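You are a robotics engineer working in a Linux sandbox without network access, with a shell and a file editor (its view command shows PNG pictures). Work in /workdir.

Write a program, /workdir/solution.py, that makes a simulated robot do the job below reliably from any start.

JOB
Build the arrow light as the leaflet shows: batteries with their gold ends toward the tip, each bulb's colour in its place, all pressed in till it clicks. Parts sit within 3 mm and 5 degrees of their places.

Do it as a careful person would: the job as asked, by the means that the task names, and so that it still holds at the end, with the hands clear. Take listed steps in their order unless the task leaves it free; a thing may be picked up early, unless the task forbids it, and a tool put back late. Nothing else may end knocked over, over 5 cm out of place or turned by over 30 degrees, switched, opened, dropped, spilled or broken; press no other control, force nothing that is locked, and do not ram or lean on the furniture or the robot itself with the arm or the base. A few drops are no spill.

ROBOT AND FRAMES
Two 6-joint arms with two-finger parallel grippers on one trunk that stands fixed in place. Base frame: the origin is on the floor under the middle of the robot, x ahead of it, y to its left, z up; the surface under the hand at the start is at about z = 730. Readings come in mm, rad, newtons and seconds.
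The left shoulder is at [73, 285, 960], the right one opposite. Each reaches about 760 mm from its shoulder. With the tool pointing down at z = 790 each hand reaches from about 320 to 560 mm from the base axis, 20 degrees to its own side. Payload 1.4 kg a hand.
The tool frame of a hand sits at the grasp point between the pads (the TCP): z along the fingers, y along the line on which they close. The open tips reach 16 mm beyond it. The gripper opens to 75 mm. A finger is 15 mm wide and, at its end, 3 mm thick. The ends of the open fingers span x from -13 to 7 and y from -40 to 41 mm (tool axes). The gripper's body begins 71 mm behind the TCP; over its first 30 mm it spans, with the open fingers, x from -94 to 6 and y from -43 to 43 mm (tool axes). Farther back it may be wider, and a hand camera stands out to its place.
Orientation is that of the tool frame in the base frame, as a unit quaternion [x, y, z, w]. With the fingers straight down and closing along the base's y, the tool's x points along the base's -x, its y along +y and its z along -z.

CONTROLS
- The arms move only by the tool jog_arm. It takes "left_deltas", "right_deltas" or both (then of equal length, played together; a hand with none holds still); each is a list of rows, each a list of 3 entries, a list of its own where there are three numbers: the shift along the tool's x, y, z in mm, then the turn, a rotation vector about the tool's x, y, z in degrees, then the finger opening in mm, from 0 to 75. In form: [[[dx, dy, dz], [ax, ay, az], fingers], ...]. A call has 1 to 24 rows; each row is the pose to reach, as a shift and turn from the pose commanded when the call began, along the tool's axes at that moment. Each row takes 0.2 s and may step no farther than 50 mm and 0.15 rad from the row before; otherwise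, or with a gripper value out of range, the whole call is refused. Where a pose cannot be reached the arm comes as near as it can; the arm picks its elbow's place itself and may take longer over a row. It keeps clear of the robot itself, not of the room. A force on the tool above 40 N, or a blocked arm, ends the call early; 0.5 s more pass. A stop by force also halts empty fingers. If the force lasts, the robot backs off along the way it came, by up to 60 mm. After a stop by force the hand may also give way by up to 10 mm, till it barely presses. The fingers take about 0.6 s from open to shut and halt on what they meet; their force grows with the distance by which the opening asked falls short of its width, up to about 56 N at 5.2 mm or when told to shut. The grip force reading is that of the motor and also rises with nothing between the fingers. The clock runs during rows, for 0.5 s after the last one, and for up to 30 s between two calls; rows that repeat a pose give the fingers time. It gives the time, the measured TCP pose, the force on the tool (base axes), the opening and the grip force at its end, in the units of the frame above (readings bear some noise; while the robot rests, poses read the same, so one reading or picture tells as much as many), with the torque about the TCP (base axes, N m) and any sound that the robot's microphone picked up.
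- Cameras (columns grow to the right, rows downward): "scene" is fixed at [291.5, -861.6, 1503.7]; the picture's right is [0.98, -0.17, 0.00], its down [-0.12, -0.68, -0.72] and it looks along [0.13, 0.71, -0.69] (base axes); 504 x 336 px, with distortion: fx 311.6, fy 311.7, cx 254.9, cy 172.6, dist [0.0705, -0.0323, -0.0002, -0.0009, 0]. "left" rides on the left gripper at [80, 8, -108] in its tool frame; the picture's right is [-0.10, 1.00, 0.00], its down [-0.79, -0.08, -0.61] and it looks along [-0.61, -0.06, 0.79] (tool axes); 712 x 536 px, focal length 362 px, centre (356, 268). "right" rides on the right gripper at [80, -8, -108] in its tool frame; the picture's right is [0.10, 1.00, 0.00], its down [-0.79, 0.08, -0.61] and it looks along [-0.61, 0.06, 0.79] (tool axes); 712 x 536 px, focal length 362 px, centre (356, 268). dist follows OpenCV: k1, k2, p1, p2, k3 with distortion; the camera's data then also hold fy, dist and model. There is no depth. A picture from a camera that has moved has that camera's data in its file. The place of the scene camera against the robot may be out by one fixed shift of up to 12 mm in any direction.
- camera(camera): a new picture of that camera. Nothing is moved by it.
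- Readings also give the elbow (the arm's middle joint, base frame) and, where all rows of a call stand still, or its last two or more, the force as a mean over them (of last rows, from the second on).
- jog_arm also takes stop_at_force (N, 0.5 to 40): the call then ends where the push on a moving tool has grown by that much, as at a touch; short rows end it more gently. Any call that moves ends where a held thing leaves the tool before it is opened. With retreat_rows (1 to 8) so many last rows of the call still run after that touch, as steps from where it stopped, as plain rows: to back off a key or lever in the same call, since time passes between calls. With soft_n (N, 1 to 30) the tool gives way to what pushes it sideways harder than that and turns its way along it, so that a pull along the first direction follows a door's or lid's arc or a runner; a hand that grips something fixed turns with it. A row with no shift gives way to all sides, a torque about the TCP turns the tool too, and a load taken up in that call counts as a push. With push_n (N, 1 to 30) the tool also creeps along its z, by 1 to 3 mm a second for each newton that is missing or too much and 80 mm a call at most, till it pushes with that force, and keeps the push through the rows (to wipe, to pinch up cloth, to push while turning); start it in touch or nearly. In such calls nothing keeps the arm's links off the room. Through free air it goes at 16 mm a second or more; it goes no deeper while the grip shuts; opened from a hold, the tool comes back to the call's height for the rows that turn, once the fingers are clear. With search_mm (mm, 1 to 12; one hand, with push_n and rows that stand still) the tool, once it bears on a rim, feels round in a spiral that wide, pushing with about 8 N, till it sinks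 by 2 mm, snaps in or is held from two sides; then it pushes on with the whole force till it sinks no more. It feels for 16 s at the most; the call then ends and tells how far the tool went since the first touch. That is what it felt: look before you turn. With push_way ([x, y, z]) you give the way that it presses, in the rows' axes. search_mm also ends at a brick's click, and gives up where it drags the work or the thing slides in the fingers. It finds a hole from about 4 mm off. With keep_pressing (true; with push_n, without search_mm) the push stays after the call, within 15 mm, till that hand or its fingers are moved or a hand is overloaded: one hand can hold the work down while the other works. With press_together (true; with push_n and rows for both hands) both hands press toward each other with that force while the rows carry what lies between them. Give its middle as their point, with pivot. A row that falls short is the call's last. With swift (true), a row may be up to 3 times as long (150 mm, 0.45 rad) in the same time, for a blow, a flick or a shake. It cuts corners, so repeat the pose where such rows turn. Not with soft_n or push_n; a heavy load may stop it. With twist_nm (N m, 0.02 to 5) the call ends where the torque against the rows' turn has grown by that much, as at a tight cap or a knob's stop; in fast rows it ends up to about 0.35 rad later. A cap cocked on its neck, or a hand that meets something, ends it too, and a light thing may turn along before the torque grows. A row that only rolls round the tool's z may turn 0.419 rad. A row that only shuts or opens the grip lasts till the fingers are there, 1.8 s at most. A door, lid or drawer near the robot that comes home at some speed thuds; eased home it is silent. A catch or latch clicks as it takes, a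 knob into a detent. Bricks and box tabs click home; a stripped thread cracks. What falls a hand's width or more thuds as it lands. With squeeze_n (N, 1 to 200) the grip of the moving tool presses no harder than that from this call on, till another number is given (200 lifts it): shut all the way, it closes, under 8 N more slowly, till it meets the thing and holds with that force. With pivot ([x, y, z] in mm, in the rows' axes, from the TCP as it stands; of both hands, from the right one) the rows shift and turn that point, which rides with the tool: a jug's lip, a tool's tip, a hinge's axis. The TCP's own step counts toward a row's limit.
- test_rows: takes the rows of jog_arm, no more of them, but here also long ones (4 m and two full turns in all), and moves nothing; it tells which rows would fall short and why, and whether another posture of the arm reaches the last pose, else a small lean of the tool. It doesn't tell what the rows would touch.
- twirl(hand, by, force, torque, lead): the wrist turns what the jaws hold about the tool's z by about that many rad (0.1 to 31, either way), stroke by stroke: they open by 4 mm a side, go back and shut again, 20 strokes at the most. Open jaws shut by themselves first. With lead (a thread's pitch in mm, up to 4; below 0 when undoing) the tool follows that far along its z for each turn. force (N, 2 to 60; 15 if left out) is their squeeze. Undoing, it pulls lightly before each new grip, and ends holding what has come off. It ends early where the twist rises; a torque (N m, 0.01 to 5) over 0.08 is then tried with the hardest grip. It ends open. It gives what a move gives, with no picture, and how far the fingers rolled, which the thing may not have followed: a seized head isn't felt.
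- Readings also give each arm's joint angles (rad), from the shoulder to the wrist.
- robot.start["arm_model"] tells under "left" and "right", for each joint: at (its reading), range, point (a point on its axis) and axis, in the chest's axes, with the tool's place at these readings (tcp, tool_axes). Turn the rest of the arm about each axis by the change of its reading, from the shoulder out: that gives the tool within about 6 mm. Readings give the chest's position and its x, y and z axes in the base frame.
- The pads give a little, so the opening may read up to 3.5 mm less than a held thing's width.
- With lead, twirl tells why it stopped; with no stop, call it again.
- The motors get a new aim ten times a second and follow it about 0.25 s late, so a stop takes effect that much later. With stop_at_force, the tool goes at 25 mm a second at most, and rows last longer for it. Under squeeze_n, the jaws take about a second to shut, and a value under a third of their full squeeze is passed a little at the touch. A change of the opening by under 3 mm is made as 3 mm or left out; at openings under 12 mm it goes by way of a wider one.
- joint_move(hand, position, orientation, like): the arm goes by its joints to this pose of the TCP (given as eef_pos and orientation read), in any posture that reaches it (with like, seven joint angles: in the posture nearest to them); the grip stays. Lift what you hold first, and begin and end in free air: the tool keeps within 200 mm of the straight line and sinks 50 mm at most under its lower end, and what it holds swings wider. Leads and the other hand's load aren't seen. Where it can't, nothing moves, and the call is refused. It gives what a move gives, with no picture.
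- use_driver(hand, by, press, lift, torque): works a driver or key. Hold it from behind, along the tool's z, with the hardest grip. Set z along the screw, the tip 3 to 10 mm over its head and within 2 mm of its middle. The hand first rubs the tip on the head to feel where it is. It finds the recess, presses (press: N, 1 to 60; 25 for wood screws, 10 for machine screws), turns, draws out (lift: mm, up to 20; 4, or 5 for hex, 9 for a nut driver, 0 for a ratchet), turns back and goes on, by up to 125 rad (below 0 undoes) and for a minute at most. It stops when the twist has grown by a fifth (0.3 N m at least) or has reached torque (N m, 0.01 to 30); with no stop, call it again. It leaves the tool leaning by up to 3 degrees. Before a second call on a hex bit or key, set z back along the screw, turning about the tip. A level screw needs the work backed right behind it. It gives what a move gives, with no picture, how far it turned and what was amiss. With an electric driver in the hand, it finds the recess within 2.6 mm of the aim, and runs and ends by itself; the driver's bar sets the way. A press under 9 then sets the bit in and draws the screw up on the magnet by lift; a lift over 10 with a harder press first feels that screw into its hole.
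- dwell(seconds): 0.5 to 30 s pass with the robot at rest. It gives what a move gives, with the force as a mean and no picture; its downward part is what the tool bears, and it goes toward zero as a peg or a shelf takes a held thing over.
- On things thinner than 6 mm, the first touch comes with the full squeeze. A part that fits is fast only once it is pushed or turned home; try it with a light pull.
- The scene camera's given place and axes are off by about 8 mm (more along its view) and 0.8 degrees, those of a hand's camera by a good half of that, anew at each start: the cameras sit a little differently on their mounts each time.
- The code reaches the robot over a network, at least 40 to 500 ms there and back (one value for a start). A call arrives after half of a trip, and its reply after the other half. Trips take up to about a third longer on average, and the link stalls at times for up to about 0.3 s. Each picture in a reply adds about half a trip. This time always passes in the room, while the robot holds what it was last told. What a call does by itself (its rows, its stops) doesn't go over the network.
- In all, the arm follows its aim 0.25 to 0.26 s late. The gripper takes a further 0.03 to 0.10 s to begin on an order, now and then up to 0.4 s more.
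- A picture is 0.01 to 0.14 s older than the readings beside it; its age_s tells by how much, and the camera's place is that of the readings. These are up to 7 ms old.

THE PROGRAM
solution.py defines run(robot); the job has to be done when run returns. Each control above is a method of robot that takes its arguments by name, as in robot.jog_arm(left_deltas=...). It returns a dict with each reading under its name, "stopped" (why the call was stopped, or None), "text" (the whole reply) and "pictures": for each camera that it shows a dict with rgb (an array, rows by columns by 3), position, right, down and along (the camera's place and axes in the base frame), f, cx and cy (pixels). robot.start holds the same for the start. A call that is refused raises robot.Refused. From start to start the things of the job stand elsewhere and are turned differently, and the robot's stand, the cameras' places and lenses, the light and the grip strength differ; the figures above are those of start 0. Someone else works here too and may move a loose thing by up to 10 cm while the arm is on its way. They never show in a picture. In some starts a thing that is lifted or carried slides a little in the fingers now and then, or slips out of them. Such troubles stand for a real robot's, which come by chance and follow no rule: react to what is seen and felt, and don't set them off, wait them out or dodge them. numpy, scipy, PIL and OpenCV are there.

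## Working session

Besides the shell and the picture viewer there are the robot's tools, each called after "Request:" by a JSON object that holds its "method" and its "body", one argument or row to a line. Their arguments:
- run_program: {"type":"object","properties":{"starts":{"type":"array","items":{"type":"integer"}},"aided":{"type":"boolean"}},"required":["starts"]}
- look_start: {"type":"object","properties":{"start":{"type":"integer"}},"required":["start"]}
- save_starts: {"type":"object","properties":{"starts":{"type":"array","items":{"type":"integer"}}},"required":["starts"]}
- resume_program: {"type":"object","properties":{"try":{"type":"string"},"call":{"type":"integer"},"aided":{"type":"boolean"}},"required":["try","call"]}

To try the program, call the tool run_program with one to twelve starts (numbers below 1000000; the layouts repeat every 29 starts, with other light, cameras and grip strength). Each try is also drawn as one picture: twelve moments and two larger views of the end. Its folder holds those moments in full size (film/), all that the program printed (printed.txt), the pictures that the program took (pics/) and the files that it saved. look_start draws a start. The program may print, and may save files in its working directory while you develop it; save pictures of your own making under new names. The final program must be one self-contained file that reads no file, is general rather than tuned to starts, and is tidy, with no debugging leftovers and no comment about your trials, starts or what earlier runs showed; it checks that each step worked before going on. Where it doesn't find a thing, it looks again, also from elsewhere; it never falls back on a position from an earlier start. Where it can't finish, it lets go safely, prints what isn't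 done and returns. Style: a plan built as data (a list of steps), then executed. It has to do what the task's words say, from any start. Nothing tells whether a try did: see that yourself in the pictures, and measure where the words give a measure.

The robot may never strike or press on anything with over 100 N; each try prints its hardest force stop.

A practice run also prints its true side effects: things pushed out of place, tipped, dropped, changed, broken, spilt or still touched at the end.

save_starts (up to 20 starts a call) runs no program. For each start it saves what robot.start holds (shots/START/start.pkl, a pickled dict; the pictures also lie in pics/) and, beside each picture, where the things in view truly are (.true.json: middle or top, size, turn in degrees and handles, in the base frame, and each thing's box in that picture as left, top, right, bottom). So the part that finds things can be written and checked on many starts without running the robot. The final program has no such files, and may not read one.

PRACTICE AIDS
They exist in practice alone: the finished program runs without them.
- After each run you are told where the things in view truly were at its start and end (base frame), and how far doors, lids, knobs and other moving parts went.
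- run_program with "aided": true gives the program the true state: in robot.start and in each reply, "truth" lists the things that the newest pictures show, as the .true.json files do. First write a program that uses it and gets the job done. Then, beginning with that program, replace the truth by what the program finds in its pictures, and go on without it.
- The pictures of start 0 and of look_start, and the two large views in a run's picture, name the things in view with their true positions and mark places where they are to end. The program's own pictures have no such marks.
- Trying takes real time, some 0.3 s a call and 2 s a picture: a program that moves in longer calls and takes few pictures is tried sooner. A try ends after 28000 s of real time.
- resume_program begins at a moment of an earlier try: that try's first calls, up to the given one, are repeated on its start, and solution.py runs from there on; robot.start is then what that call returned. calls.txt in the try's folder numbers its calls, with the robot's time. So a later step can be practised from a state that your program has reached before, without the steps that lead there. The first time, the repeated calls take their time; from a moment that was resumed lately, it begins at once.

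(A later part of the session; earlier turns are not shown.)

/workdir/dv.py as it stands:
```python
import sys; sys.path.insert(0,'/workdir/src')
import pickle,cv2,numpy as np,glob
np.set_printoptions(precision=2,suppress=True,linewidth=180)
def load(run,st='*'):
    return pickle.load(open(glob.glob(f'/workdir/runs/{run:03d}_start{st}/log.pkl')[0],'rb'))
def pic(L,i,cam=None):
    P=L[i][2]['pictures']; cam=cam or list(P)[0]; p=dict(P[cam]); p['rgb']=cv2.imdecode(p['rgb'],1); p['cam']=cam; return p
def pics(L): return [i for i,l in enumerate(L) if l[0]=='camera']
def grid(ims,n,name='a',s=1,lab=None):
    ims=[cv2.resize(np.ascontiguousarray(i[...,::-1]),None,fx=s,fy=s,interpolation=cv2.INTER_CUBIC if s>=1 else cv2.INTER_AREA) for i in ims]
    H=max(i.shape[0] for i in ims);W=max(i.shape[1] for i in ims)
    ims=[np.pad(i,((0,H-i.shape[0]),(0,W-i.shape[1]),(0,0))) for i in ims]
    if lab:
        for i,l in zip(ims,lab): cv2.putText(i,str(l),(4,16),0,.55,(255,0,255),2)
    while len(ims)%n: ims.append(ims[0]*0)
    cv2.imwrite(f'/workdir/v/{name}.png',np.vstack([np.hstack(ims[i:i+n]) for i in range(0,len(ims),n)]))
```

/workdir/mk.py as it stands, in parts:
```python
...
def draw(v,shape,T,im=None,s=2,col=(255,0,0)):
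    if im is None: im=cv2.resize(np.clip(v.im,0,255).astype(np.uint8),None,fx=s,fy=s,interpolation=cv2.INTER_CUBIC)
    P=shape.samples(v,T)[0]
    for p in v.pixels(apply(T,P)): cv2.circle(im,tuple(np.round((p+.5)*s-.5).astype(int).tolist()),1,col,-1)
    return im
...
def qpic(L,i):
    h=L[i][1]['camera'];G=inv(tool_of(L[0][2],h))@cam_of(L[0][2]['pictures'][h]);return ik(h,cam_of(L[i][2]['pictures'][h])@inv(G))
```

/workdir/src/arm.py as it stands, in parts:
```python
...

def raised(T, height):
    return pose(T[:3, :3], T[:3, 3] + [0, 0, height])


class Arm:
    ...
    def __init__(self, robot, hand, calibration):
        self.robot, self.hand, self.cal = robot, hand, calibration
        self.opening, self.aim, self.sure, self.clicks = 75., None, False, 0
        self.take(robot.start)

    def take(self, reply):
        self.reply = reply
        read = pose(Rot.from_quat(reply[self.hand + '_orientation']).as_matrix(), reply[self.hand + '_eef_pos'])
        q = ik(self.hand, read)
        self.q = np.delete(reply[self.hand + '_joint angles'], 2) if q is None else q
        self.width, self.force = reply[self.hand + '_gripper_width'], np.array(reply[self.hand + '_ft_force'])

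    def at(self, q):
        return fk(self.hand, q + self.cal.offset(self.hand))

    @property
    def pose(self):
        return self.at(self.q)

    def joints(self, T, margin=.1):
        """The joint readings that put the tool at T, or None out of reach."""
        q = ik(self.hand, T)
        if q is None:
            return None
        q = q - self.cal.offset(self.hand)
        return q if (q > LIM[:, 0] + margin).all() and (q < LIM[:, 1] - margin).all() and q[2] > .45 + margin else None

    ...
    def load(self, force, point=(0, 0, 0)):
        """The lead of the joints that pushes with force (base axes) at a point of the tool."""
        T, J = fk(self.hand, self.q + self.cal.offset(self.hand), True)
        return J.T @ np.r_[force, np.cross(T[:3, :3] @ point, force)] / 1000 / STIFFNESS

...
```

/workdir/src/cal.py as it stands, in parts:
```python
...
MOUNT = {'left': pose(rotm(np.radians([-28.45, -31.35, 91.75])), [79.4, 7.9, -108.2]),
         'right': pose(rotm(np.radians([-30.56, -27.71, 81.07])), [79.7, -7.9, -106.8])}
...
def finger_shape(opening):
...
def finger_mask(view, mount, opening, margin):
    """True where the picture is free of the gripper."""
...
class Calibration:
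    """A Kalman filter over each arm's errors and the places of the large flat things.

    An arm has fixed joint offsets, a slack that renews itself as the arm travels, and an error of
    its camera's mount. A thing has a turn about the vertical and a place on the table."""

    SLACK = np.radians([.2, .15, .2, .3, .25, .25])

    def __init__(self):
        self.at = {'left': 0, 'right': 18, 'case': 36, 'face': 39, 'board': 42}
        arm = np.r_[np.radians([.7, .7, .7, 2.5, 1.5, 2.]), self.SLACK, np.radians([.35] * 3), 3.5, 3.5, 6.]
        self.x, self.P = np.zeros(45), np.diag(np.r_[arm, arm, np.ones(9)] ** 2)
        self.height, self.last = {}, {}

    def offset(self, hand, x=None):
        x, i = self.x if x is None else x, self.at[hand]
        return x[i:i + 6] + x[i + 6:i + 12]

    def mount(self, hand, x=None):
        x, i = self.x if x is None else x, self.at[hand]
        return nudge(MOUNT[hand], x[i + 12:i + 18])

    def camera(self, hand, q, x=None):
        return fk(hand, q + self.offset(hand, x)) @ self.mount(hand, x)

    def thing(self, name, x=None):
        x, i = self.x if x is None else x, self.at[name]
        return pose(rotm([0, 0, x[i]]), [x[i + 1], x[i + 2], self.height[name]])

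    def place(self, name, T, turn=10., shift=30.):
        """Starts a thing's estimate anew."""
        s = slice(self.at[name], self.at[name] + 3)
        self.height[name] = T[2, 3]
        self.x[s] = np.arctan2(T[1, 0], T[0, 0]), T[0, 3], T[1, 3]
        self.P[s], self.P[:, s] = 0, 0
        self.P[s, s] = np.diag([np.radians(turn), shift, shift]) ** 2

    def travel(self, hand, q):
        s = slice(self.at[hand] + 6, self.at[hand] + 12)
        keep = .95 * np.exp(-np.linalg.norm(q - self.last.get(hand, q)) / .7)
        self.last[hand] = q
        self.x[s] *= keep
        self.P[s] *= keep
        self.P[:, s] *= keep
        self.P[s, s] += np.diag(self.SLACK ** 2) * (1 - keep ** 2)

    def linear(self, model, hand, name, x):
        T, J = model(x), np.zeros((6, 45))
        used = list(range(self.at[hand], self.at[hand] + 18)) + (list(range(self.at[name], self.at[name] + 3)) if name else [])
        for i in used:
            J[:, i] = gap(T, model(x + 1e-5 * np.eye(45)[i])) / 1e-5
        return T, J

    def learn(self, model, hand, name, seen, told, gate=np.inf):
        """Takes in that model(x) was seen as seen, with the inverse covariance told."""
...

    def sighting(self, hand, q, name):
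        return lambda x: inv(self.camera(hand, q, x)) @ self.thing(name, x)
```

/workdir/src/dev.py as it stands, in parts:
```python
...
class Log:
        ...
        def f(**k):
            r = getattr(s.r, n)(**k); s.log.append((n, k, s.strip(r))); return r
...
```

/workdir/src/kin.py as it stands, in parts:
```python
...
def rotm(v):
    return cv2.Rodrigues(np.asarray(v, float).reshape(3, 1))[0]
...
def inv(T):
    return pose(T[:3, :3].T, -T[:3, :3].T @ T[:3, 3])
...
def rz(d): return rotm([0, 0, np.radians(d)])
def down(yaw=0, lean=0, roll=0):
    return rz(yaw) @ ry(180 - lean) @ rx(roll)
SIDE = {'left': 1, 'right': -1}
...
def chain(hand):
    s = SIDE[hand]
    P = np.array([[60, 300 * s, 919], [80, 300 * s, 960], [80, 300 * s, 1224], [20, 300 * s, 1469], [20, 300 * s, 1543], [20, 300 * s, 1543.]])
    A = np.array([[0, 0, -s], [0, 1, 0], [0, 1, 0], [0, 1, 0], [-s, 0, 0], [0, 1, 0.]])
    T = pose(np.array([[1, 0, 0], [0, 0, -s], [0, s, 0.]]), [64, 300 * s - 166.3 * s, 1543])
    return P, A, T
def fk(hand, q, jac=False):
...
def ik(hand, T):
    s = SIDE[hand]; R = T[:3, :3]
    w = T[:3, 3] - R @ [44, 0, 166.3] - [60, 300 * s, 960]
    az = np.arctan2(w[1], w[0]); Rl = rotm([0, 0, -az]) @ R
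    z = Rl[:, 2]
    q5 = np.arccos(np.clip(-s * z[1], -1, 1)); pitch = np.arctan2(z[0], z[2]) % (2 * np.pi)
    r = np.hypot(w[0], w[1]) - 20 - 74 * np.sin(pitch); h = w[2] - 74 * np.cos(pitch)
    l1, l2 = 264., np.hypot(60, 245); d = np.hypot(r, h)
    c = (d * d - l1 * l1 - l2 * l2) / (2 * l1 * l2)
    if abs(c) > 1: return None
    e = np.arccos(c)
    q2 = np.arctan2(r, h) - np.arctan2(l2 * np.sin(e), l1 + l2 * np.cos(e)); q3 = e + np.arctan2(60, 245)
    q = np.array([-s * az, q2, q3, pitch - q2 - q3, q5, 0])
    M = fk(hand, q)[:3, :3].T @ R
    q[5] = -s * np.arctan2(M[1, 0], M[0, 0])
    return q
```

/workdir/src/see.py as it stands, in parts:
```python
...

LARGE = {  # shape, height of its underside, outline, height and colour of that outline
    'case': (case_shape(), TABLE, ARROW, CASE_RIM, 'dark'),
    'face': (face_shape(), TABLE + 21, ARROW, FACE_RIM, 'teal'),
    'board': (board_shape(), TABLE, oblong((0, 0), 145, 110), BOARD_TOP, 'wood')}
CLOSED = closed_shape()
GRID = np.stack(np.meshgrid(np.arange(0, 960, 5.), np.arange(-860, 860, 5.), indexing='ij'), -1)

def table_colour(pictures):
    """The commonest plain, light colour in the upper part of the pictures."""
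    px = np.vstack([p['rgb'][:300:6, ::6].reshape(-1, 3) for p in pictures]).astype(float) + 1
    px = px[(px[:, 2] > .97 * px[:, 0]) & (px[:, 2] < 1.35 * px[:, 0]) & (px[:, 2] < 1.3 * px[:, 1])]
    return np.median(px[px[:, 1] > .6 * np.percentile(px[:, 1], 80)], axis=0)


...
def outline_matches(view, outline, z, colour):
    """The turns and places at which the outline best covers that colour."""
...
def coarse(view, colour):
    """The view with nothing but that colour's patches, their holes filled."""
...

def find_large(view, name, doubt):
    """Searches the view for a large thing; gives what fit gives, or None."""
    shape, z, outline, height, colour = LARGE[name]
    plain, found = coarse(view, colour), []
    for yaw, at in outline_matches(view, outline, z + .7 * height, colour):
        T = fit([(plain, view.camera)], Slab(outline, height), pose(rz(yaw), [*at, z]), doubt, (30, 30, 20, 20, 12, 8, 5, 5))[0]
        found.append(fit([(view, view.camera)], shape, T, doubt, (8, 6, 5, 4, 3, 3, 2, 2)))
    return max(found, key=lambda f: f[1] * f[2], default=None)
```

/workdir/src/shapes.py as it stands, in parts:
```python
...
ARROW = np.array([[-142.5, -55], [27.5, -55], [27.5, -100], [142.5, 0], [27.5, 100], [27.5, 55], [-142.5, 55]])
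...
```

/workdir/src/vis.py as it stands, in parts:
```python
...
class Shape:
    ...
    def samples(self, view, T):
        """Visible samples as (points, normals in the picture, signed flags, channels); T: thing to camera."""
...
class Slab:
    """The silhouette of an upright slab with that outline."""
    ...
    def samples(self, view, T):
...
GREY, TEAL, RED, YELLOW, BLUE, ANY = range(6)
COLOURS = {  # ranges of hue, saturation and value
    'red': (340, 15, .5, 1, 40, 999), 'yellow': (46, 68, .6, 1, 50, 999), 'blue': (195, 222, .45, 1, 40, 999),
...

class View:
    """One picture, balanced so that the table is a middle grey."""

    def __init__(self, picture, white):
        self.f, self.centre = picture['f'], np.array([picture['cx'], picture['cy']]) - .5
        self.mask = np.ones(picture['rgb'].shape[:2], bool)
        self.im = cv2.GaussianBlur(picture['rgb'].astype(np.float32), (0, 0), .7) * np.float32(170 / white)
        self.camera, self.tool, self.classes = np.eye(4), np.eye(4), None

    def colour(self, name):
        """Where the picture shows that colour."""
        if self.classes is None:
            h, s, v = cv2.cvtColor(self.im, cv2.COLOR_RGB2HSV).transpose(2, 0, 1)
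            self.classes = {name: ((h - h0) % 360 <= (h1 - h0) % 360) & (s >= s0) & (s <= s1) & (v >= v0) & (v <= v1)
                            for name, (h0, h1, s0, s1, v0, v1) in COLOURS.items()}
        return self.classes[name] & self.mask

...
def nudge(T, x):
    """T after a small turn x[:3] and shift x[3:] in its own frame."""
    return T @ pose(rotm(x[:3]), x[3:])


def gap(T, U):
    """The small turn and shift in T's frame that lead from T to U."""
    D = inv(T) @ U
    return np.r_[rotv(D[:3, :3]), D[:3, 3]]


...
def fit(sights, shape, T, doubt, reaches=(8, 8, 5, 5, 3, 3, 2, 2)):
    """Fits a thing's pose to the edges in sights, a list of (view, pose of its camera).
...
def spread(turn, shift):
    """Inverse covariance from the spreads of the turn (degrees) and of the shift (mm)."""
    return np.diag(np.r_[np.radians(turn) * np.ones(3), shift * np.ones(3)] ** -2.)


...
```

View /workdir/v/a.png

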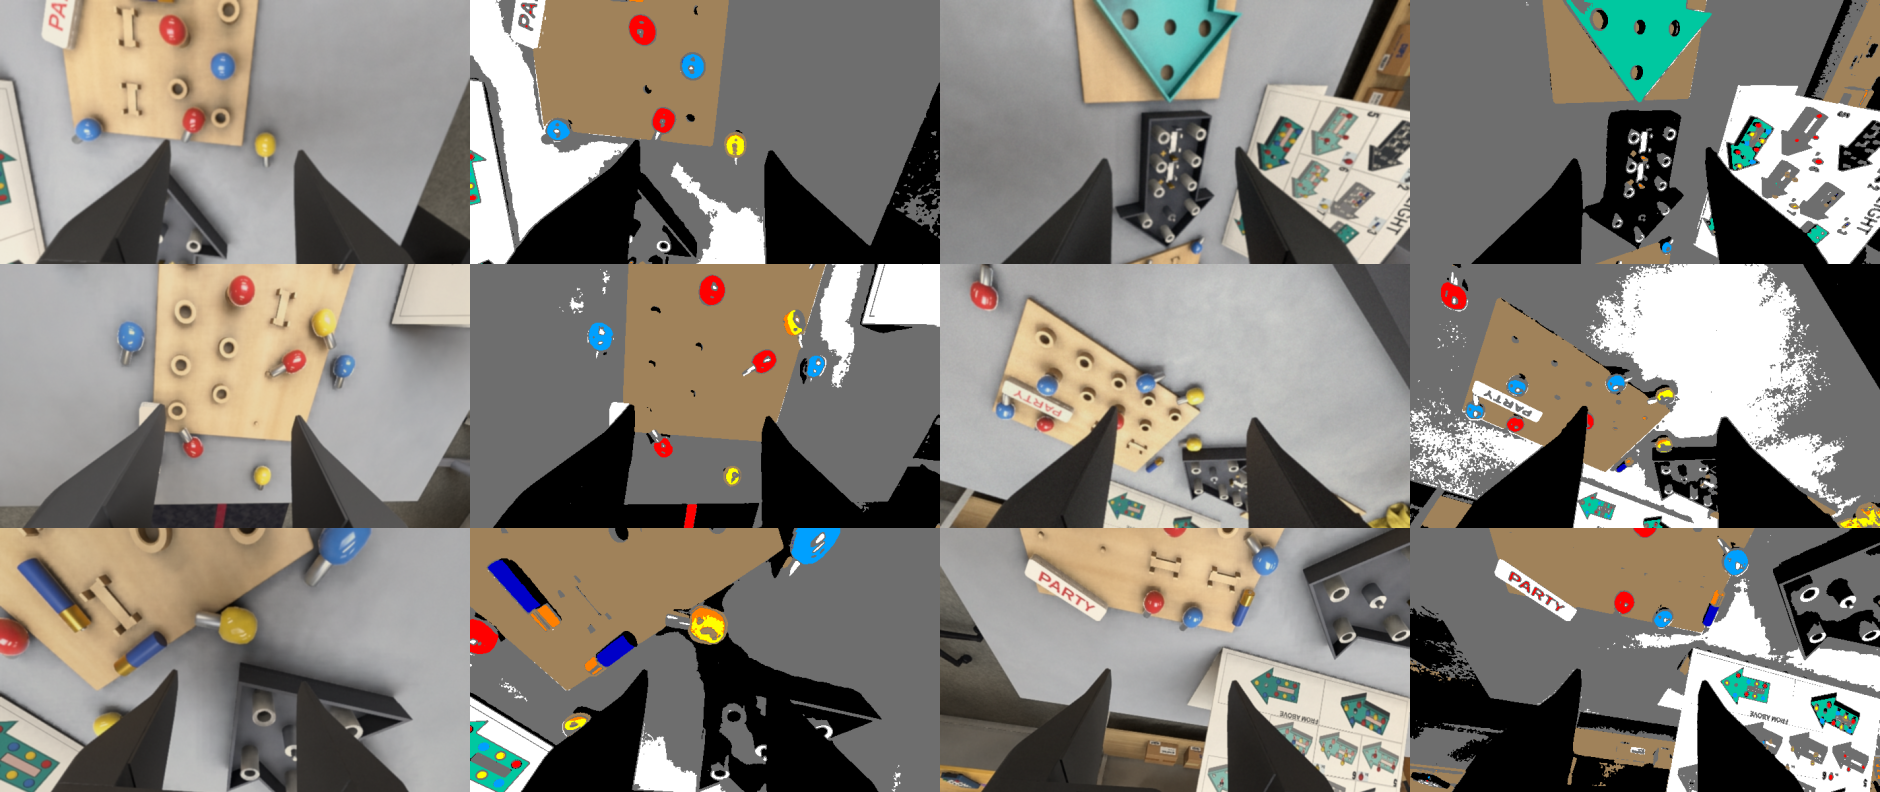

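```bash
cd /workdir && python3 - <<'E'
s=open('src/vis.py').read()
s=s.replace("* np.float32(170 / white)","* np.float32(TABLE_COLOUR / white)").replace("balanced so that the table is a middle grey","balanced so that the table has its usual colour")
a=s.index("COLOURS = {");b=s.index("class View")
s=s[:a]+'''TABLE_COLOUR = np.array([163., 167, 181])
COLOURS = {  # ranges of hue, saturation and value
    'red': (340, 15, .5, 1, 40, 999), 'yellow': (43, 68, .5, 1, 50, 999), 'blue': (195, 222, .45, 1, 40, 999),
    'navy': (222, 250, .4, 1, 25, 999), 'gold': (25, 48, .64, 1, 40, 999), 'teal': (150, 195, .3, 1, 25, 999),
    'wood': (20, 48, .13, .6, 90, 999), 'dark': (0, 359.99, 0, .5, 0, 85), 'white': (0, 359.99, 0, .06, 140, 999)}


'''+s[b:]
open('src/vis.py','w').write(s)
s=open('src/cal.py').read()
s=s.replace('''    def travel(self, hand, q):''','''    def loosen(self, name, turn, shift):
        """Allows that the thing was nudged."""
        s = slice(self.at[name], self.at[name] + 3)
        self.P[s, s] += np.diag([np.radians(turn), shift, shift]) ** 2

    def travel(self, hand, q):''')
s=s.replace('''    def sighting(self, hand, q, name):
        return lambda x: inv(self.camera(hand, q, x)) @ self.thing(name, x)''','''    def sighting(self, hand, q, name):
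        return lambda x: inv(self.camera(hand, q, x)) @ self.thing(name, x)

    def doubt(self, hand, q, T, turn, shift):
        """The inverse covariance with which a camera expects a thing that lies flat somewhere near T."""
        J = self.linear(lambda x: inv(self.camera(hand, q, x)) @ T, hand, None, self.x)[1]
        return np.linalg.inv(J @ self.P @ J.T + np.linalg.inv(spread([.1, .1, turn], [shift, shift, .3])))''')
open('src/cal.py','w').write(s)
s=open('src/arm.py').read()
s=s.replace('''        self.take(robot.start)

    def take(self, reply):
        self.reply = reply
        read = pose(Rot.from_quat(reply[self.hand + '_orientation']).as_matrix(), reply[self.hand + '_eef_pos'])
        q = ik(self.hand, read)
        self.q = np.delete(reply[self.hand + '_joint angles'], 2) if q is None else q
        self.width, self.force = reply[self.hand + '_gripper_width'], np.array(reply[self.hand + '_ft_force'])
''','''        self.take(robot.start)
        self.bracket = inv(fk(hand, self.q)) @ camera_pose(robot.start['pictures'][hand])

    def take(self, reply):
        self.reply = reply
        read = pose(Rot.from_quat(reply[self.hand + '_orientation']).as_matrix(), reply[self.hand + '_eef_pos'])
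        q = ik(self.hand, read)
        self.q = np.delete(reply[self.hand + '_joint angles'], 2) if q is None else q
        self.width, self.force = reply[self.hand + '_gripper_width'], np.array(reply[self.hand + '_ft_force'])

    def picture(self):
        """Takes a picture; its camera's place is also the freshest reading of the joints."""
        picture = self.robot.camera(camera=self.hand)['pictures'][self.hand]
        q = ik(self.hand, camera_pose(picture) @ inv(self.bracket))
        self.q = self.q if q is None else q
        return picture, self.q, self.width
''').replace('''def raised(T''','''def camera_pose(picture):
    axes = np.array([picture['right'], picture['down'], picture['along']]).T
    return pose(Rot.from_matrix(axes).as_matrix(), picture['position'])


def raised(T''')
open('src/arm.py','w').write(s)
s=open('src/see.py').read()
a=s.index('def find_large')
s=s[:a]+'''def settle(view, shape, T, doubt, enough=.85):
    """Fits a large thing near T, also from shifted guesses if it does not fit well at once."""
    best = fit([(view, view.camera)], shape, T, doubt, (8, 6, 5, 4, 3, 3, 2, 2))
    for shift in 3.5 * np.vstack([np.eye(3), -np.eye(3)]):
        if best[1] > enough or best[1] < .25:
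            break
        again = fit([(view, view.camera)], shape, nudge(best[0], np.r_[0, 0, 0, shift]), doubt, (5, 5, 4, 3, 3, 2, 2))
        best = max(best, again, key=lambda f: f[1])
    return best


class Sight:
    """Keeps the calibration and the places of the large things up to date from the hands' pictures."""

    def __init__(self):
        self.cal, self.white, self.large = Calibration(), {}, dict(LARGE)

    def learn_fingers(self, hand, shots):
        """Finds the camera's place on the hand from where it sees the fingertips."""
        pictures = [shot[0] for shot in shots]
        self.white[hand] = table_colour(pictures)
        view = View(dict(pictures[0], rgb=np.percentile([p['rgb'] for p in pictures], 80, axis=0)), self.white[hand])
        fingers = finger_shape(np.median([shot[2] for shot in shots]))
        fits = [fit([(view, np.eye(4))], fingers, inv(nudge(MOUNT[hand], np.r_[0, 0, 0, x, y, 0])), spread(.2, 6),
                    (10, 10, 7, 5, 3, 3, 2, 2)) for x, y in itertools.product((-5, 0, 5), repeat=2)]
        T, share, _, told = max(fits, key=lambda f: f[2])
        if share > .7:
            self.cal.learn(lambda x: inv(self.cal.mount(hand, x)), hand, None, T, told)
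        return share > .7

    def view(self, hand, shot):
        picture, q, width = shot
        self.cal.travel(hand, q)
        view = View(picture, self.white[hand])
        view.hand, view.q, view.found = hand, q, set()
        view.mask = finger_mask(view, self.cal.mount(hand), width, 4)
        self.aim(view)
        return view

    def aim(self, view):
        view.camera = self.cal.camera(view.hand, view.q)
        view.tool = view.camera @ inv(self.cal.mount(view.hand))

    def accept(self, view, name, found):
        T, share, hits, told = found
        if share < .68 or hits < 70:
            return False
        model, seen = self.cal.sighting(view.hand, view.q, name), inv(view.camera) @ T
        if name not in self.cal.height or not self.cal.learn(model, view.hand, name, seen, told, 30):
            if hits < 130:
                return False
            before = copy.deepcopy(self.cal.__dict__)
            self.cal.place(name, pose(T[:3, :3], [*T[:2, 3], self.large[name][1]]))
            if not self.cal.learn(model, view.hand, name, seen, told, 30):
                self.cal.__dict__ = before
                return False
        view.found.add(name)
        self.aim(view)
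        return True

    def track(self, view, name):
        """Follows a large thing from where it was; where it is not, searches the view for it."""
        shape, z, outline, height, colour = self.large[name]
        if name in self.cal.height:
            T = self.cal.thing(name)
            if len(shape.samples(view, inv(view.camera) @ T)[0]) < 90:
                return False
            if self.accept(view, name, settle(view, shape, T, self.cal.doubt(view.hand, view.q, T, 2, 4))):
                return True
        plain = coarse(view, colour)
        for yaw, at in outline_matches(view, outline, z + .7 * height, colour):
            T = pose(rz(yaw), [*at, z])
            doubt = self.cal.doubt(view.hand, view.q, T, 10, 30)
            for guess in (fit([(plain, view.camera)], Slab(outline, height), T, doubt, (30, 30, 20, 20, 12, 8, 5, 5))[0],
                          fit([(view, view.camera)], shape, T, doubt, (14, 14, 10, 10))[0]):
                if self.accept(view, name, settle(view, shape, guess, doubt)):
                    return True
        return False

    def survey(self, hand, shots, names):
        """Learns from a round of pictures; gives them as views."""
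        self.learn_fingers(hand, shots)
        views = [self.view(hand, shot) for shot in shots]
        for _ in range(2):
            for view in views:
                self.cal.travel(hand, view.q)
                self.aim(view)
                for name in names:
                    self.track(view, name)
        return views
'''
open('src/see.py','w').write(s)
E
cat > t2.py <<'E'
exec(open('mk.py').read())
TN={'case':'arrow light case','face':'teal arrow face','board':'bulb board'}
def shot(L,i):
    h=L[i][1]['camera'];j=max(k for k in range(i) if h+'_gripper_width' in L[k][2]);return pic(L,i),qpic(L,i),L[j][2][h+'_gripper_width']
out={}
for st in (0,2,7,10,12,17,23,26):
    L=load(9,st);I=pics(L);S=Sight();tr={t['name']:t for l in L for t in l[2].get('truth',[])[::-1]};V=[]
    for h,names in (('left',('face','case')),('right',('board','case'))):
        V+=S.survey(h,[shot(L,i) for i in I[:12] if L[i][1]['camera']==h],names)
    for i in I[12:]:
        v=S.view('right',shot(L,i));[S.track(v,n) for n in ('board','case')];V.append(v)
    print(st,'|'.join(''.join(sorted(n[0] for n in v.found)) for v in V),[(n[0],np.round(S.cal.thing(n)[:2,3]-tr[TN[n]]['centre'][:2]).tolist()) for n in TN],np.degrees(S.cal.x[18:24]).round(1),np.degrees(np.sqrt(np.diag(S.cal.P)[18:24])).round(2))
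    out[st]=(S.cal.__dict__,S.white,[(i,v.hand,v.q,v.camera,v.tool) for i,v in zip(I,V)])
pickle.dump(out,open('cal9.pkl','wb'))
E
time python3 t2.py
```

```text
0 f|f|cf|cf|cf|bc|b|bc|c|b|c|bc|||b|b|b|bc|b|b|b|b|b|bc [('c', [-22.0, -10.0]), ('f', [-14.0, -11.0]), ('b', [-28.0, -12.0])] [-0.8  0.2  1.   5.4  0.6 -4.7] [0.18 0.16 0.24 0.18 0.11 0.26]
2 cf|f|c|c|cf|b||b|c|b|c|bc|b|b|bc|c|c|b|||b|bc|| [('c', [8.0, -1.0]), ('f', [10.0, -1.0]), ('b', [8.0, -3.0])] [ 0.7 -0.1 -0.5 -1.2  2.3  0.4] [0.16 0.17 0.26 0.18 0.11 0.26]Traceback (most recent call last):
  File "/workdir/t2.py", line 12, in <module>
    print(st,'|'.join(''.join(sorted(n[0] for n in v.found)) for v in V),[(n[0],np.round(S.cal.thing(n)[:2,3]-tr[TN[n]]['centre'][:2]).tolist()) for n in TN],np.degrees(S.cal.x[18:24]).round(1),np.degrees(np.sqrt(np.diag(S.cal.P)[18:24])).round(2))
                                                                                         ~~~~~~~~~~~^^^
  File "<string>", line 454, in thing
KeyError: 'case'

real	0m34.934s
user	0m34.774s
sys	0m0.236s
```

```bash
cd /workdir && cat >> mk.py <<'E'
TN={'case':'arrow light case','face':'teal arrow face','board':'bulb board'}
def shot(L,i):
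    h=L[i][1]['camera'];j=max(k for k in range(i) if h+'_gripper_width' in L[k][2]);return pic(L,i),qpic(L,i),L[j][2][h+'_gripper_width']
PAL={'red':(255,0,0),'yellow':(255,255,0),'blue':(0,160,255),'navy':(0,0,200),'gold':(255,128,0),'teal':(0,200,160),'wood':(160,130,90),'dark':(0,0,0),'white':(255,255,255)}
def classmap(v):
    o=np.full(v.im.shape,110,np.uint8)
    for c in PAL: o[v.colour(c)]=PAL[c]
    return o
def u8(v): return np.clip(v.im,0,255).astype(np.uint8)
E
cat > t0.py <<'E'
exec(open('mk.py').read())
L=load(9,7);I=pics(L);S=Sight();V=S.survey('left',[shot(L,i) for i in I[:5]],('face',));ims=[]
for v in V[1:]:
    m=outline_matches(v,ARROW,753,'dark');print(m)
    im=u8(v)
    for yaw,at in m[:1]:
        T=pose(rz(yaw),[*at,730]);d=S.cal.doubt('left',v.q,T,10,30);print(np.sqrt(np.diag(np.linalg.inv(d)))*[57,57,57,1,1,1])
        T=fit([(coarse(v,'dark'),v.camera)],Slab(ARROW,33),T,d,(30,30,20,20,12,8,5,5))[0]
        r=settle(v,LARGE['case'][0],T,d);print(r[1:3],r[0][:3,3]);im=draw(v,LARGE['case'][0],inv(v.camera)@r[0],s=1)
    ims+=[im[:400],classmap(v)[:400]]
grid(ims,4,'a',.66)
E
python3 t0.py
```

```text
[]
[]
[(180, array([ 675., -450.])), (42, array([ 705., -490.])), (138, array([ 780., -490.]))]
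[ 0.41  0.43 10.   32.1  31.29  5.64]
(np.float64(0.35714285714285715), 95) [ 659.98 -425.23  733.15]
[(234, array([ 90., 110.])), (264, array([105., 145.])), (54, array([ 80., 110.]))]
[ 0.58  0.42  9.99 30.22 30.55  2.4 ]
(np.float64(0.12903225806451613), 36) [ 99.08 109.42 729.7 ]
```

View /workdir/v/a.png

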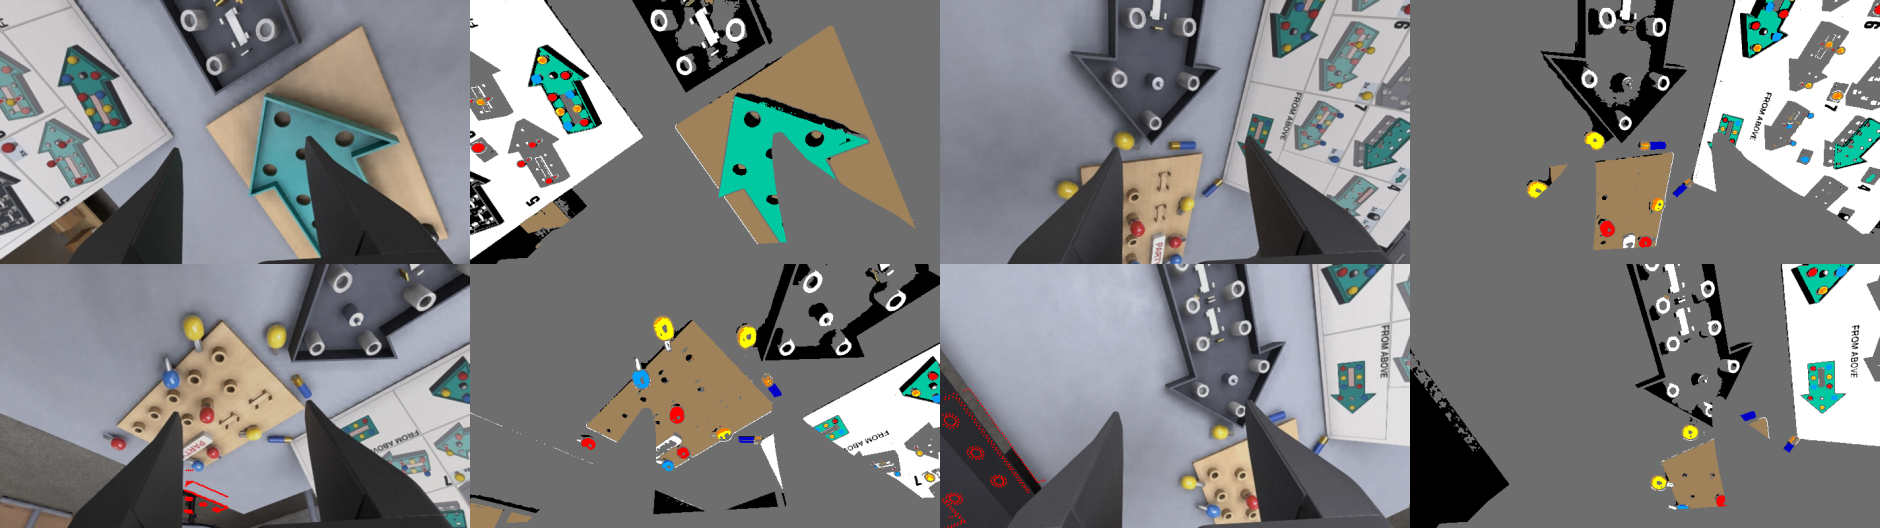

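```bash
cd /workdir && python3 - <<'E'
s=open('src/vis.py').read()
s=s.replace("'teal': (150, 195, .3, 1, 25, 999)","'teal': (150, 197, .2, 1, 25, 999)").replace("'dark': (0, 359.99, 0, .5, 0, 85), ","'dark': (0, 360, 0, .5, 0, 85), 'dim': (0, 360, 0, .5, 0, 122),\n    ").replace("359.99","360")
s=s.replace("((h - h0) % 360 <= (h1 - h0) % 360)","((h - h0) % 360 <= h1 - h0)").replace("(340, 15,","(340, 375,")
open('src/vis.py','w').write(s)
s=open('src/see.py').read()
s=s.replace("CASE_RIM, 'dark')","CASE_RIM, ('dim', 'dark'))").replace("'teal')","('teal',))").replace("'wood')}","('wood',))}").replace("height and colour of","height and colours of")
s=s.replace("np.arange(0, 960, 5.)","np.arange(110, 860, 5.)")
s=s.replace("height, colour = self.large[name]","height, colours = self.large[name]")
a=s.index("        plain = coarse(view, colour)");b=s.index("    def survey")
s=s[:a]+'''        for colour in colours:
            for yaw, at in outline_matches(view, outline, z + .7 * height, colour):
                T = pose(rz(yaw), [*at, z])
                doubt = self.cal.doubt(view.hand, view.q, T, 10, 30)
                for seen, model, reaches in ((coarse(view, colour), Slab(outline, height), (30, 30, 20, 20, 12, 8, 5, 5)),
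                                             (view, shape, (14, 14, 10, 10))):
                    guess = fit([(seen, view.camera)], model, T, doubt, reaches)[0]
                    if self.accept(view, name, settle(view, shape, guess, doubt)):
                        return True
        return False

'''+s[b:]
open('src/see.py','w').write(s)
s=open('src/cal.py').read()
s=s.replace("np.zeros(45), np.diag(np.r_[arm, arm, np.ones(9)] ** 2)","np.zeros(46), np.diag(np.r_[arm, arm, np.ones(9), 3.] ** 2)").replace("(6, 45)","(6, 46)").replace("np.eye(45)","np.eye(46)").replace("used = list(","used = [45] + list(")
s=s.replace("return fk(hand, q + self.offset(hand, x)) @ self.mount(hand, x)","return pose(np.eye(3),[0,0,(self.x if x is None else x)[45]]) @ fk(hand, q + self.offset(hand, x)) @ self.mount(hand, x)")
open('src/cal.py','w').write(s)
s=open('t2.py').read().replace(",np.degrees(np.sqrt(np.diag(S.cal.P)[18:24])).round(2))",",S.cal.x[45].round(1),S.cal.P[45,45].round(1))")
open('t2.py','w').write(s)
E
time python3 t2.py
```

```text
0 f|f|cf|cf|cf|bc|b|bc|c|b|c|bc|||b|b|b|bc|b|b|b|b|b|bc [('c', [-22.0, -10.0]), ('f', [-14.0, -12.0]), ('b', [-28.0, -12.0])] [-0.8  0.1  1.   5.5  0.6 -4.6] -0.8 1.4
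2 cf|f|c|c|cf|b||b|c|b|c|bc|b|b|bc|c|c|b|||b|bc|| [('c', [9.0, -1.0]), ('f', [10.0, -1.0]), ('b', [8.0, -3.0])] [ 0.6  0.  -0.1 -1.7  2.3  0.4] 3.0 1.9
7 cf|cf|c|c|c|b||b|b|b|bc|bc|b||bc|bc|b|b|b|b|bc| [('c', [10.0, -14.0]), ('f', [21.0, -14.0]), ('b', [-2.0, -15.0])] [-2.7  0.3 -0.1  2.2 -2.2 -1.9] 0.7 2.2
10 cf|f|cf|cf|cf|bc|b|bc|bc|b|c|bc|c||b|b|b|b|b| [('c', [-22.0, 0.0]), ('f', [15.0, 7.0]), ('b', [-20.0, -1.0])] [-0.1  0.   0.6  4.6 -0.3 -1.3] 0.6 2.6
12 cf|f|c|c|c|b||b|c|b|bc|bc|||||bc|c|b||b|bc|bc|c [('c', [-3.0, 15.0]), ('f', [-15.0, 16.0]), ('b', [8.0, 15.0])] [ 1.1 -0.  -0.3 -1.8 -1.4  1. ] 0.7 1.7
17 cf|f|c|c|cf|b||b||b|c|bc|b|b|bc|bc|b||b|b|||bc|b [('c', [1.0, 8.0]), ('f', [-4.0, 9.0]), ('b', [8.0, 9.0])] [ 1.5  0.3 -0.1 -2.1  1.  -0.4] 4.1 1.4
23 cf|f|c|c|c|b||b|bc|b|bc|bc|b|b|||b|b|bc||b|b|| [('c', [-15.0, -1.0]), ('f', [-12.0, -1.0]), ('b', [-17.0, -4.0])] [-0.5  0.1  0.3  4.  -0.3 -0.9] 0.5 1.8
26 cf|f|c|c|cf|b||b|c|b|c|bc|b||b|c|c|bc|b|b|b|b|b|b [('c', [-9.0, -0.0]), ('f', [-8.0, 0.0]), ('b', [-8.0, -1.0])] [ 0.5 -0.2  0.6  1.2  1.1 -1. ] 1.7 1.7
real	1m20.308s
user	1m16.272s
sys	0m0.399s
```

```bash
cd /workdir && cat > t3.py <<'E'
exec(open('mk.py').read())
from multiprocessing import Pool
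def job(a):
    run,st=a;L=load(run,st);I=pics(L);S=Sight();tr={t['name']:t for l in L for t in l[2].get('truth',[])[::-1]};rec={};acc=S.accept
    def accept(view,name,found):
        seen=inv(view.camera)@found[0];ok=acc(view,name,found)
        if ok and found[2]>150: rec[view.hand,tuple(view.q),name]=(seen,found[3])
        return ok
    S.accept=accept
    for h,names in (('left',('face','case')),('right',('board','case'))):
        sh=[shot(L,i) for i in I if L[i][1]['camera']==h];sh=[s for s in sh if s[2]>70]
        S.survey(h,sh,names)
    return a,rec,tr,{h:S.cal.mount(h) for h in SIDE}
cv2.setNumThreads(1)
pickle.dump(Pool(2).map(job,[(7,1),(7,5),(9,0),(9,10),(9,23),(9,12),(9,7)],1),open('sight.pkl','wb'))
E
time OMP_NUM_THREADS=1 python3 t3.py; cat > t4.py <<'E'
exec(open('mk.py').read())
from scipy.optimize import least_squares
D=pickle.load(open('sight.pkl','rb'))
def fk2(h,q,ins):
    P,A,T0=chain(h);T=pose(np.eye(3),ins.get(0,(0,0,0)))
    for k,(p,a,v) in enumerate(zip(P,A,q)):
        R=rotm(a*v);T=T@pose(R,p-R@p)@pose(np.eye(3),ins.get(k+1,(0,0,0)))
    return T@T0
for a,rec,tr,M in D:
  for h in SIDE:
    R=[(np.array(k[1]),k[2],v[0]) for k,v in rec.items() if k[0]==h]
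    if len(R)<10: continue
    names=sorted({r[1] for r in R});o=f'{a} {h[0]} {len(R)}'
    for link in (None,0,1,3,4,5,6):
        def res(x):
            out=[x[6:9]/30,x[9:12]/.5,x[:6]/.1]
            for q,n,seen in R:
                t=tr[TN[n]];T=pose(rz(t['yaw']+x[9+names.index(n)]),[*t['centre'][:2],LARGE[n][1]])
                F=fk2(h,q+x[:6],{} if link is None else {link:x[6:9]});G=T@inv(seen)@inv(M[h]);d=gap(F,G)
                out.append(np.r_[d[:3]*57.3/.3,d[3:]/1.5])
            return np.concatenate(out)
        r=least_squares(res,np.zeros(12),loss='soft_l1');o+=f' | {link}: {r.cost/len(R):.1f}'+(f' {r.x[6:9].round()}' if link in (0,1,4) else '')
        if link==1: off=np.degrees(r.x[:6]).round(1)
    print(o,off)
E
python3 t4.py
```

```text
multiprocessing.pool.RemoteTraceback: 
"""
Traceback (most recent call last):
  File "/workdir/t3.py", line 12, in job
    S.survey(h,sh,names)
    ~~~~~~~~^^^^^^^^^^^^
  File "<string>", line 836, in survey
  File "<string>", line 785, in view
  File "<string>", line 472, in travel
TypeError: unsupported operand type(s) for -: 'NoneType' and 'float'
"""

The above exception was the direct cause of the following exception:

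Traceback (most recent call last):
  File "/workdir/t3.py", line 15, in <module>
    pickle.dump(Pool(2).map(job,[(7,1),(7,5),(9,0),(9,10),(9,23),(9,12),(9,7)],1),open('sight.pkl','wb'))
                ~~~~~~~~~~~^^^^^^^^^^^^^^^^^^^^^^^^^^^^^^^^^^^^^^^^^^^^^^^^^^^^^^
TypeError: unsupported operand type(s) for -: 'NoneType' and 'float'

real	0m50.927s
user	1m24.673s
sys	0m0.866s
Traceback (most recent call last):
  File "/workdir/t4.py", line 3, in <module>
    D=pickle.load(open('sight.pkl','rb'))
                  ~~~~^^^^^^^^^^^^^^^^^^
FileNotFoundError: [Errno 2] No such file or directory: 'sight.pkl'
```

```bash
cd /workdir && sed -i 's/sh=\[s for s in sh if s\[2\]>70\]/sh=[s for s in sh if s[2]>70 and s[1] is not None]/' t3.py && time OMP_NUM_THREADS=1 python3 t3.py; python3 t4.py
```

```text
(7, 1) l 41 | None: 4.8 | 0: 1.8 [-13.   3.   1.] | 1: 3.1 [-13.  -1.   2.] | 3: 3.2 | 4: 3.6 [11. -1. -5.] | 5: 3.3 | 6: 4.2 [-0.5  0.   0.2 -2.8 -1.2  1.6]
(7, 1) r 38 | None: 2.6 | 0: 1.4 [ 8. -1.  2.] | 1: 2.2 [5. 3. 2.] | 3: 2.3 | 4: 2.4 [-3.  2. -3.] | 5: 2.4 | 6: 2.6 [-1.   0.6 -0.3  2.  -0.9 -0.4]
(7, 5) l 44 | None: 1.8 | 0: 1.3 [ 4. -1.  1.] | 1: 1.6 [4. 0. 1.] | 3: 1.7 | 4: 1.6 [-4.  0. -0.] | 5: 1.6 | 6: 1.7 [ 0.2 -0.   0.5  0.6  1.2 -0.3]
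(7, 5) r 35 | None: 2.2 | 0: 2.2 [-1.  0.  2.] | 1: 2.1 [-2.  3.  2.] | 3: 2.1 | 4: 2.0 [ 5.  3. -4.] | 5: 2.0 | 6: 2.2 [-0.3 -0.1  0.4 -0.9  0.2 -1.9]
(9, 0) r 19 | None: 10.8 | 0: 2.7 [28.  5. -5.] | 1: 7.7 [24. 11. -4.] | 3: 9.7 | 4: 8.4 [-20.  12.   2.] | 5: 8.0 | 6: 9.9 [-0.6 -0.1  0.3  6.1  0.6 -5.5]
(9, 10) r 11 | None: 8.9 | 0: 1.7 [21.  1.  4.] | 1: 5.8 [19. -3.  2.] | 3: 6.1 | 4: 6.3 [-20.  -3.  -6.] | 5: 5.4 | 6: 6.8 [ 0.2  0.1  0.8  4.3 -0.4 -1.1]
(9, 23) r 14 | None: 7.5 | 0: 1.8 [19. -1.  1.] | 1: 5.1 [15. -3. -0.] | 3: 5.7 | 4: 6.1 [-12.  -1.  -6.] | 5: 6.1 | 6: 7.0 [-0.6  0.4 -0.   4.  -0.2 -1.2]
(9, 12) r 17 | None: 2.7 | 0: 1.3 [-9. -1.  1.] | 1: 2.0 [-9.  3.  1.] | 3: 2.5 | 4: 2.1 [10.  2. -2.] | 5: 1.9 | 6: 2.4 [-0.8 -0.1 -0.2 -1.9 -1.3  1.1]
(9, 7) r 16 | None: 3.7 | 0: 2.3 [ 9. -3. -2.] | 1: 2.9 [ 5.  4. -6.] | 3: 3.0 | 4: 3.0 [-6.  4. -8.] | 5: 3.0 | 6: 3.3 [-1.8  0.1 -1.   3.2 -2.1 -2.9]
real	1m4.225s
user	1m45.434s
sys	0m1.126s
```

```bash
cd /workdir && python3 - <<'E'
s=open('src/kin.py').read()
s=s.replace("    if abs(c) > 1: return None\n    e = np.arccos(c)","    e = np.arccos(np.clip(c, -1, 1))")
open('src/kin.py','w').write(s)
s=open('src/cal.py').read()
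a=s.index("    An arm has fixed");b=s.index("    def thing(")
s=s[:a]+'''    An arm has fixed joint offsets, a slack that renews itself as the arm travels, an error of its
    camera's mount and a shift of its base. A thing has a turn about the vertical and a place."""

    SLACK = np.radians([.2, .15, .2, .3, .25, .25])
    SIZE = 51

    def __init__(self):
        self.at = {'left': 0, 'right': 21, 'case': 42, 'face': 45, 'board': 48}
        arm = np.r_[np.radians([.7, .7, .7, 3., 1.5, 2.5]), self.SLACK, np.radians([.35] * 3), 3.5, 3.5, 6., 5., 4., 3.]
        self.x, self.P = np.zeros(self.SIZE), np.diag(np.r_[arm, arm, np.ones(9)] ** 2)
        self.lever = {hand: fk(hand, ik(hand, pose(down(), [400, 300 * s, 800])), True)[1][:3] for hand, s in SIDE.items()}
        self.height, self.last = {}, {}

    def errors(self, hand, x=None):
        return (self.x if x is None else x)[self.at[hand]:self.at[hand] + 21]

    def offset(self, hand, x=None):
        return self.errors(hand, x)[:6] + self.errors(hand, x)[6:12]

    def shift(self, hand, x=None):
        """The readings are about right in place for a hand straight ahead, whatever the offsets."""
        return pose(np.eye(3), self.errors(hand, x)[18:] - self.lever[hand] @ self.errors(hand, x)[:6])

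    def mount(self, hand, x=None):
        return nudge(MOUNT[hand], self.errors(hand, x)[12:18])

    def tool(self, hand, q, x=None):
        return self.shift(hand, x) @ fk(hand, q + self.offset(hand, x))

    def camera(self, hand, q, x=None):
        return self.tool(hand, q, x) @ self.mount(hand, x)

'''+s[b:]
s=s.replace("(6, 46)","(6, self.SIZE)").replace("np.eye(46)","np.eye(self.SIZE)").replace("used = [45] + list(","used = list(").replace("self.at[hand] + 18))","self.at[hand] + 21))")
open('src/cal.py','w').write(s)
s=open('src/arm.py').read()
s=s.replace('''        q = ik(self.hand, read)
        self.q = np.delete(reply[self.hand + '_joint angles'], 2) if q is None else q
''','''        self.q = ik(self.hand, read)
''').replace('''        q = ik(self.hand, camera_pose(picture) @ inv(self.bracket))
        self.q = self.q if q is None else q
''','''        self.q = ik(self.hand, camera_pose(picture) @ inv(self.bracket))
''').replace("return fk(self.hand, q + self.cal.offset(self.hand))\n","return self.cal.tool(self.hand, q)\n").replace('''        q = ik(self.hand, T)
        if q is None:
            return None
        q = q - self.cal.offset(self.hand)
''','''        q = ik(self.hand, inv(self.cal.shift(self.hand)) @ T) - self.cal.offset(self.hand)
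''')
open('src/arm.py','w').write(s)
E
cat > t2.py <<'E'
exec(open('mk.py').read())
from multiprocessing import Pool
def job(st):
    L=load(9,st);I=pics(L);S=Sight();tr={t['name']:t for l in L for t in l[2].get('truth',[])[::-1]};V=[]
    for h,names in (('left',('face','case')),('right',('board','case'))):
        V+=S.survey(h,[shot(L,i) for i in I[:12] if L[i][1]['camera']==h],names)
    for i in I[12:]:
        v=S.view('right',shot(L,i));[S.track(v,n) for n in ('board','case')];V.append(v)
    print(st,[(n[0],np.round(S.cal.thing(n)[:2,3]-tr[TN[n]]['centre'][:2]).tolist()) for n in TN],np.degrees(S.cal.x[21:27]).round(1),S.cal.x[18:21].round(1),S.cal.x[39:42].round(1))
    return st,(S.cal.__dict__,S.white,[(i,v.hand,v.q,v.camera,v.tool) for i,v in zip(I,V)])
cv2.setNumThreads(1)
pickle.dump(dict(Pool(2).map(job,(0,2,7,10,12,17,23,26),1)),open('cal9.pkl','wb'))
E
time OMP_NUM_THREADS=1 python3 t2.py
```

```text
0 [('c', [1.0, -0.0]), ('f', [2.0, 1.0]), ('b', [2.0, -0.0])] [-0.2 -0.4  0.6  6.2  0.7 -5.1] [ 1.5 -1.5  0. ] [-1.1  0.7 -0.4]
10 [('c', [2.0, 0.0]), ('f', [0.0, 1.0]), ('b', [4.0, -0.0])] [-0.2 -0.1  0.4  4.9 -0.3 -1.4] [-1.2 -0.6  1.7] [1.4 0.5 1.6]
23 [('c', [1.0, 1.0]), ('f', [0.0, 1.0]), ('b', [2.0, -1.0])] [-0.2 -0.   0.5  4.  -0.2 -1.1] [ 0.7  0.2 -0.2] [ 0.1 -0.4  1.8]
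2 [('c', [1.0, 1.0]), ('f', [3.0, 0.0]), ('b', [-1.0, -1.0])] [ 0.3  0.1  0.2 -1.9  2.3  0.2] [ 1.1  0.  -1.2] [-1.7  0.1  1.9]
7 [('c', [1.0, 2.0]), ('f', [-2.0, 1.0]), ('b', [2.0, 0.0])] [-0.6  0.2  0.1  2.1 -2.1 -2.1] [-0.7 -0.9 -0.5] [0.5 0.4 0.8]
12 [('c', [1.0, -0.0]), ('f', [-2.0, 1.0]), ('b', [2.0, -1.0])] [-0.7  0.  -0.4 -1.8 -1.4  1. ] [-1.7  0.2  0.9] [ 1.4 -0.3  0.4]
17 [('c', [1.0, 1.0]), ('f', [2.0, -0.0]), ('b', [-0.0, -1.0])] [ 0.   0.3  0.1 -2.3  1.  -0.5] [0.4 0.8 0. ] [-0.5 -0.8  1.4]
26 [('c', [1.0, 0.0]), ('f', [3.0, 1.0]), ('b', [-1.0, -0.0])] [-0.1 -0.3  0.6  1.4  1.1 -1.1] [ 1.6 -0.2  0.3] [-1.2  0.3  1.5]
real	0m28.306s
user	0m51.882s
sys	0m0.673s
```

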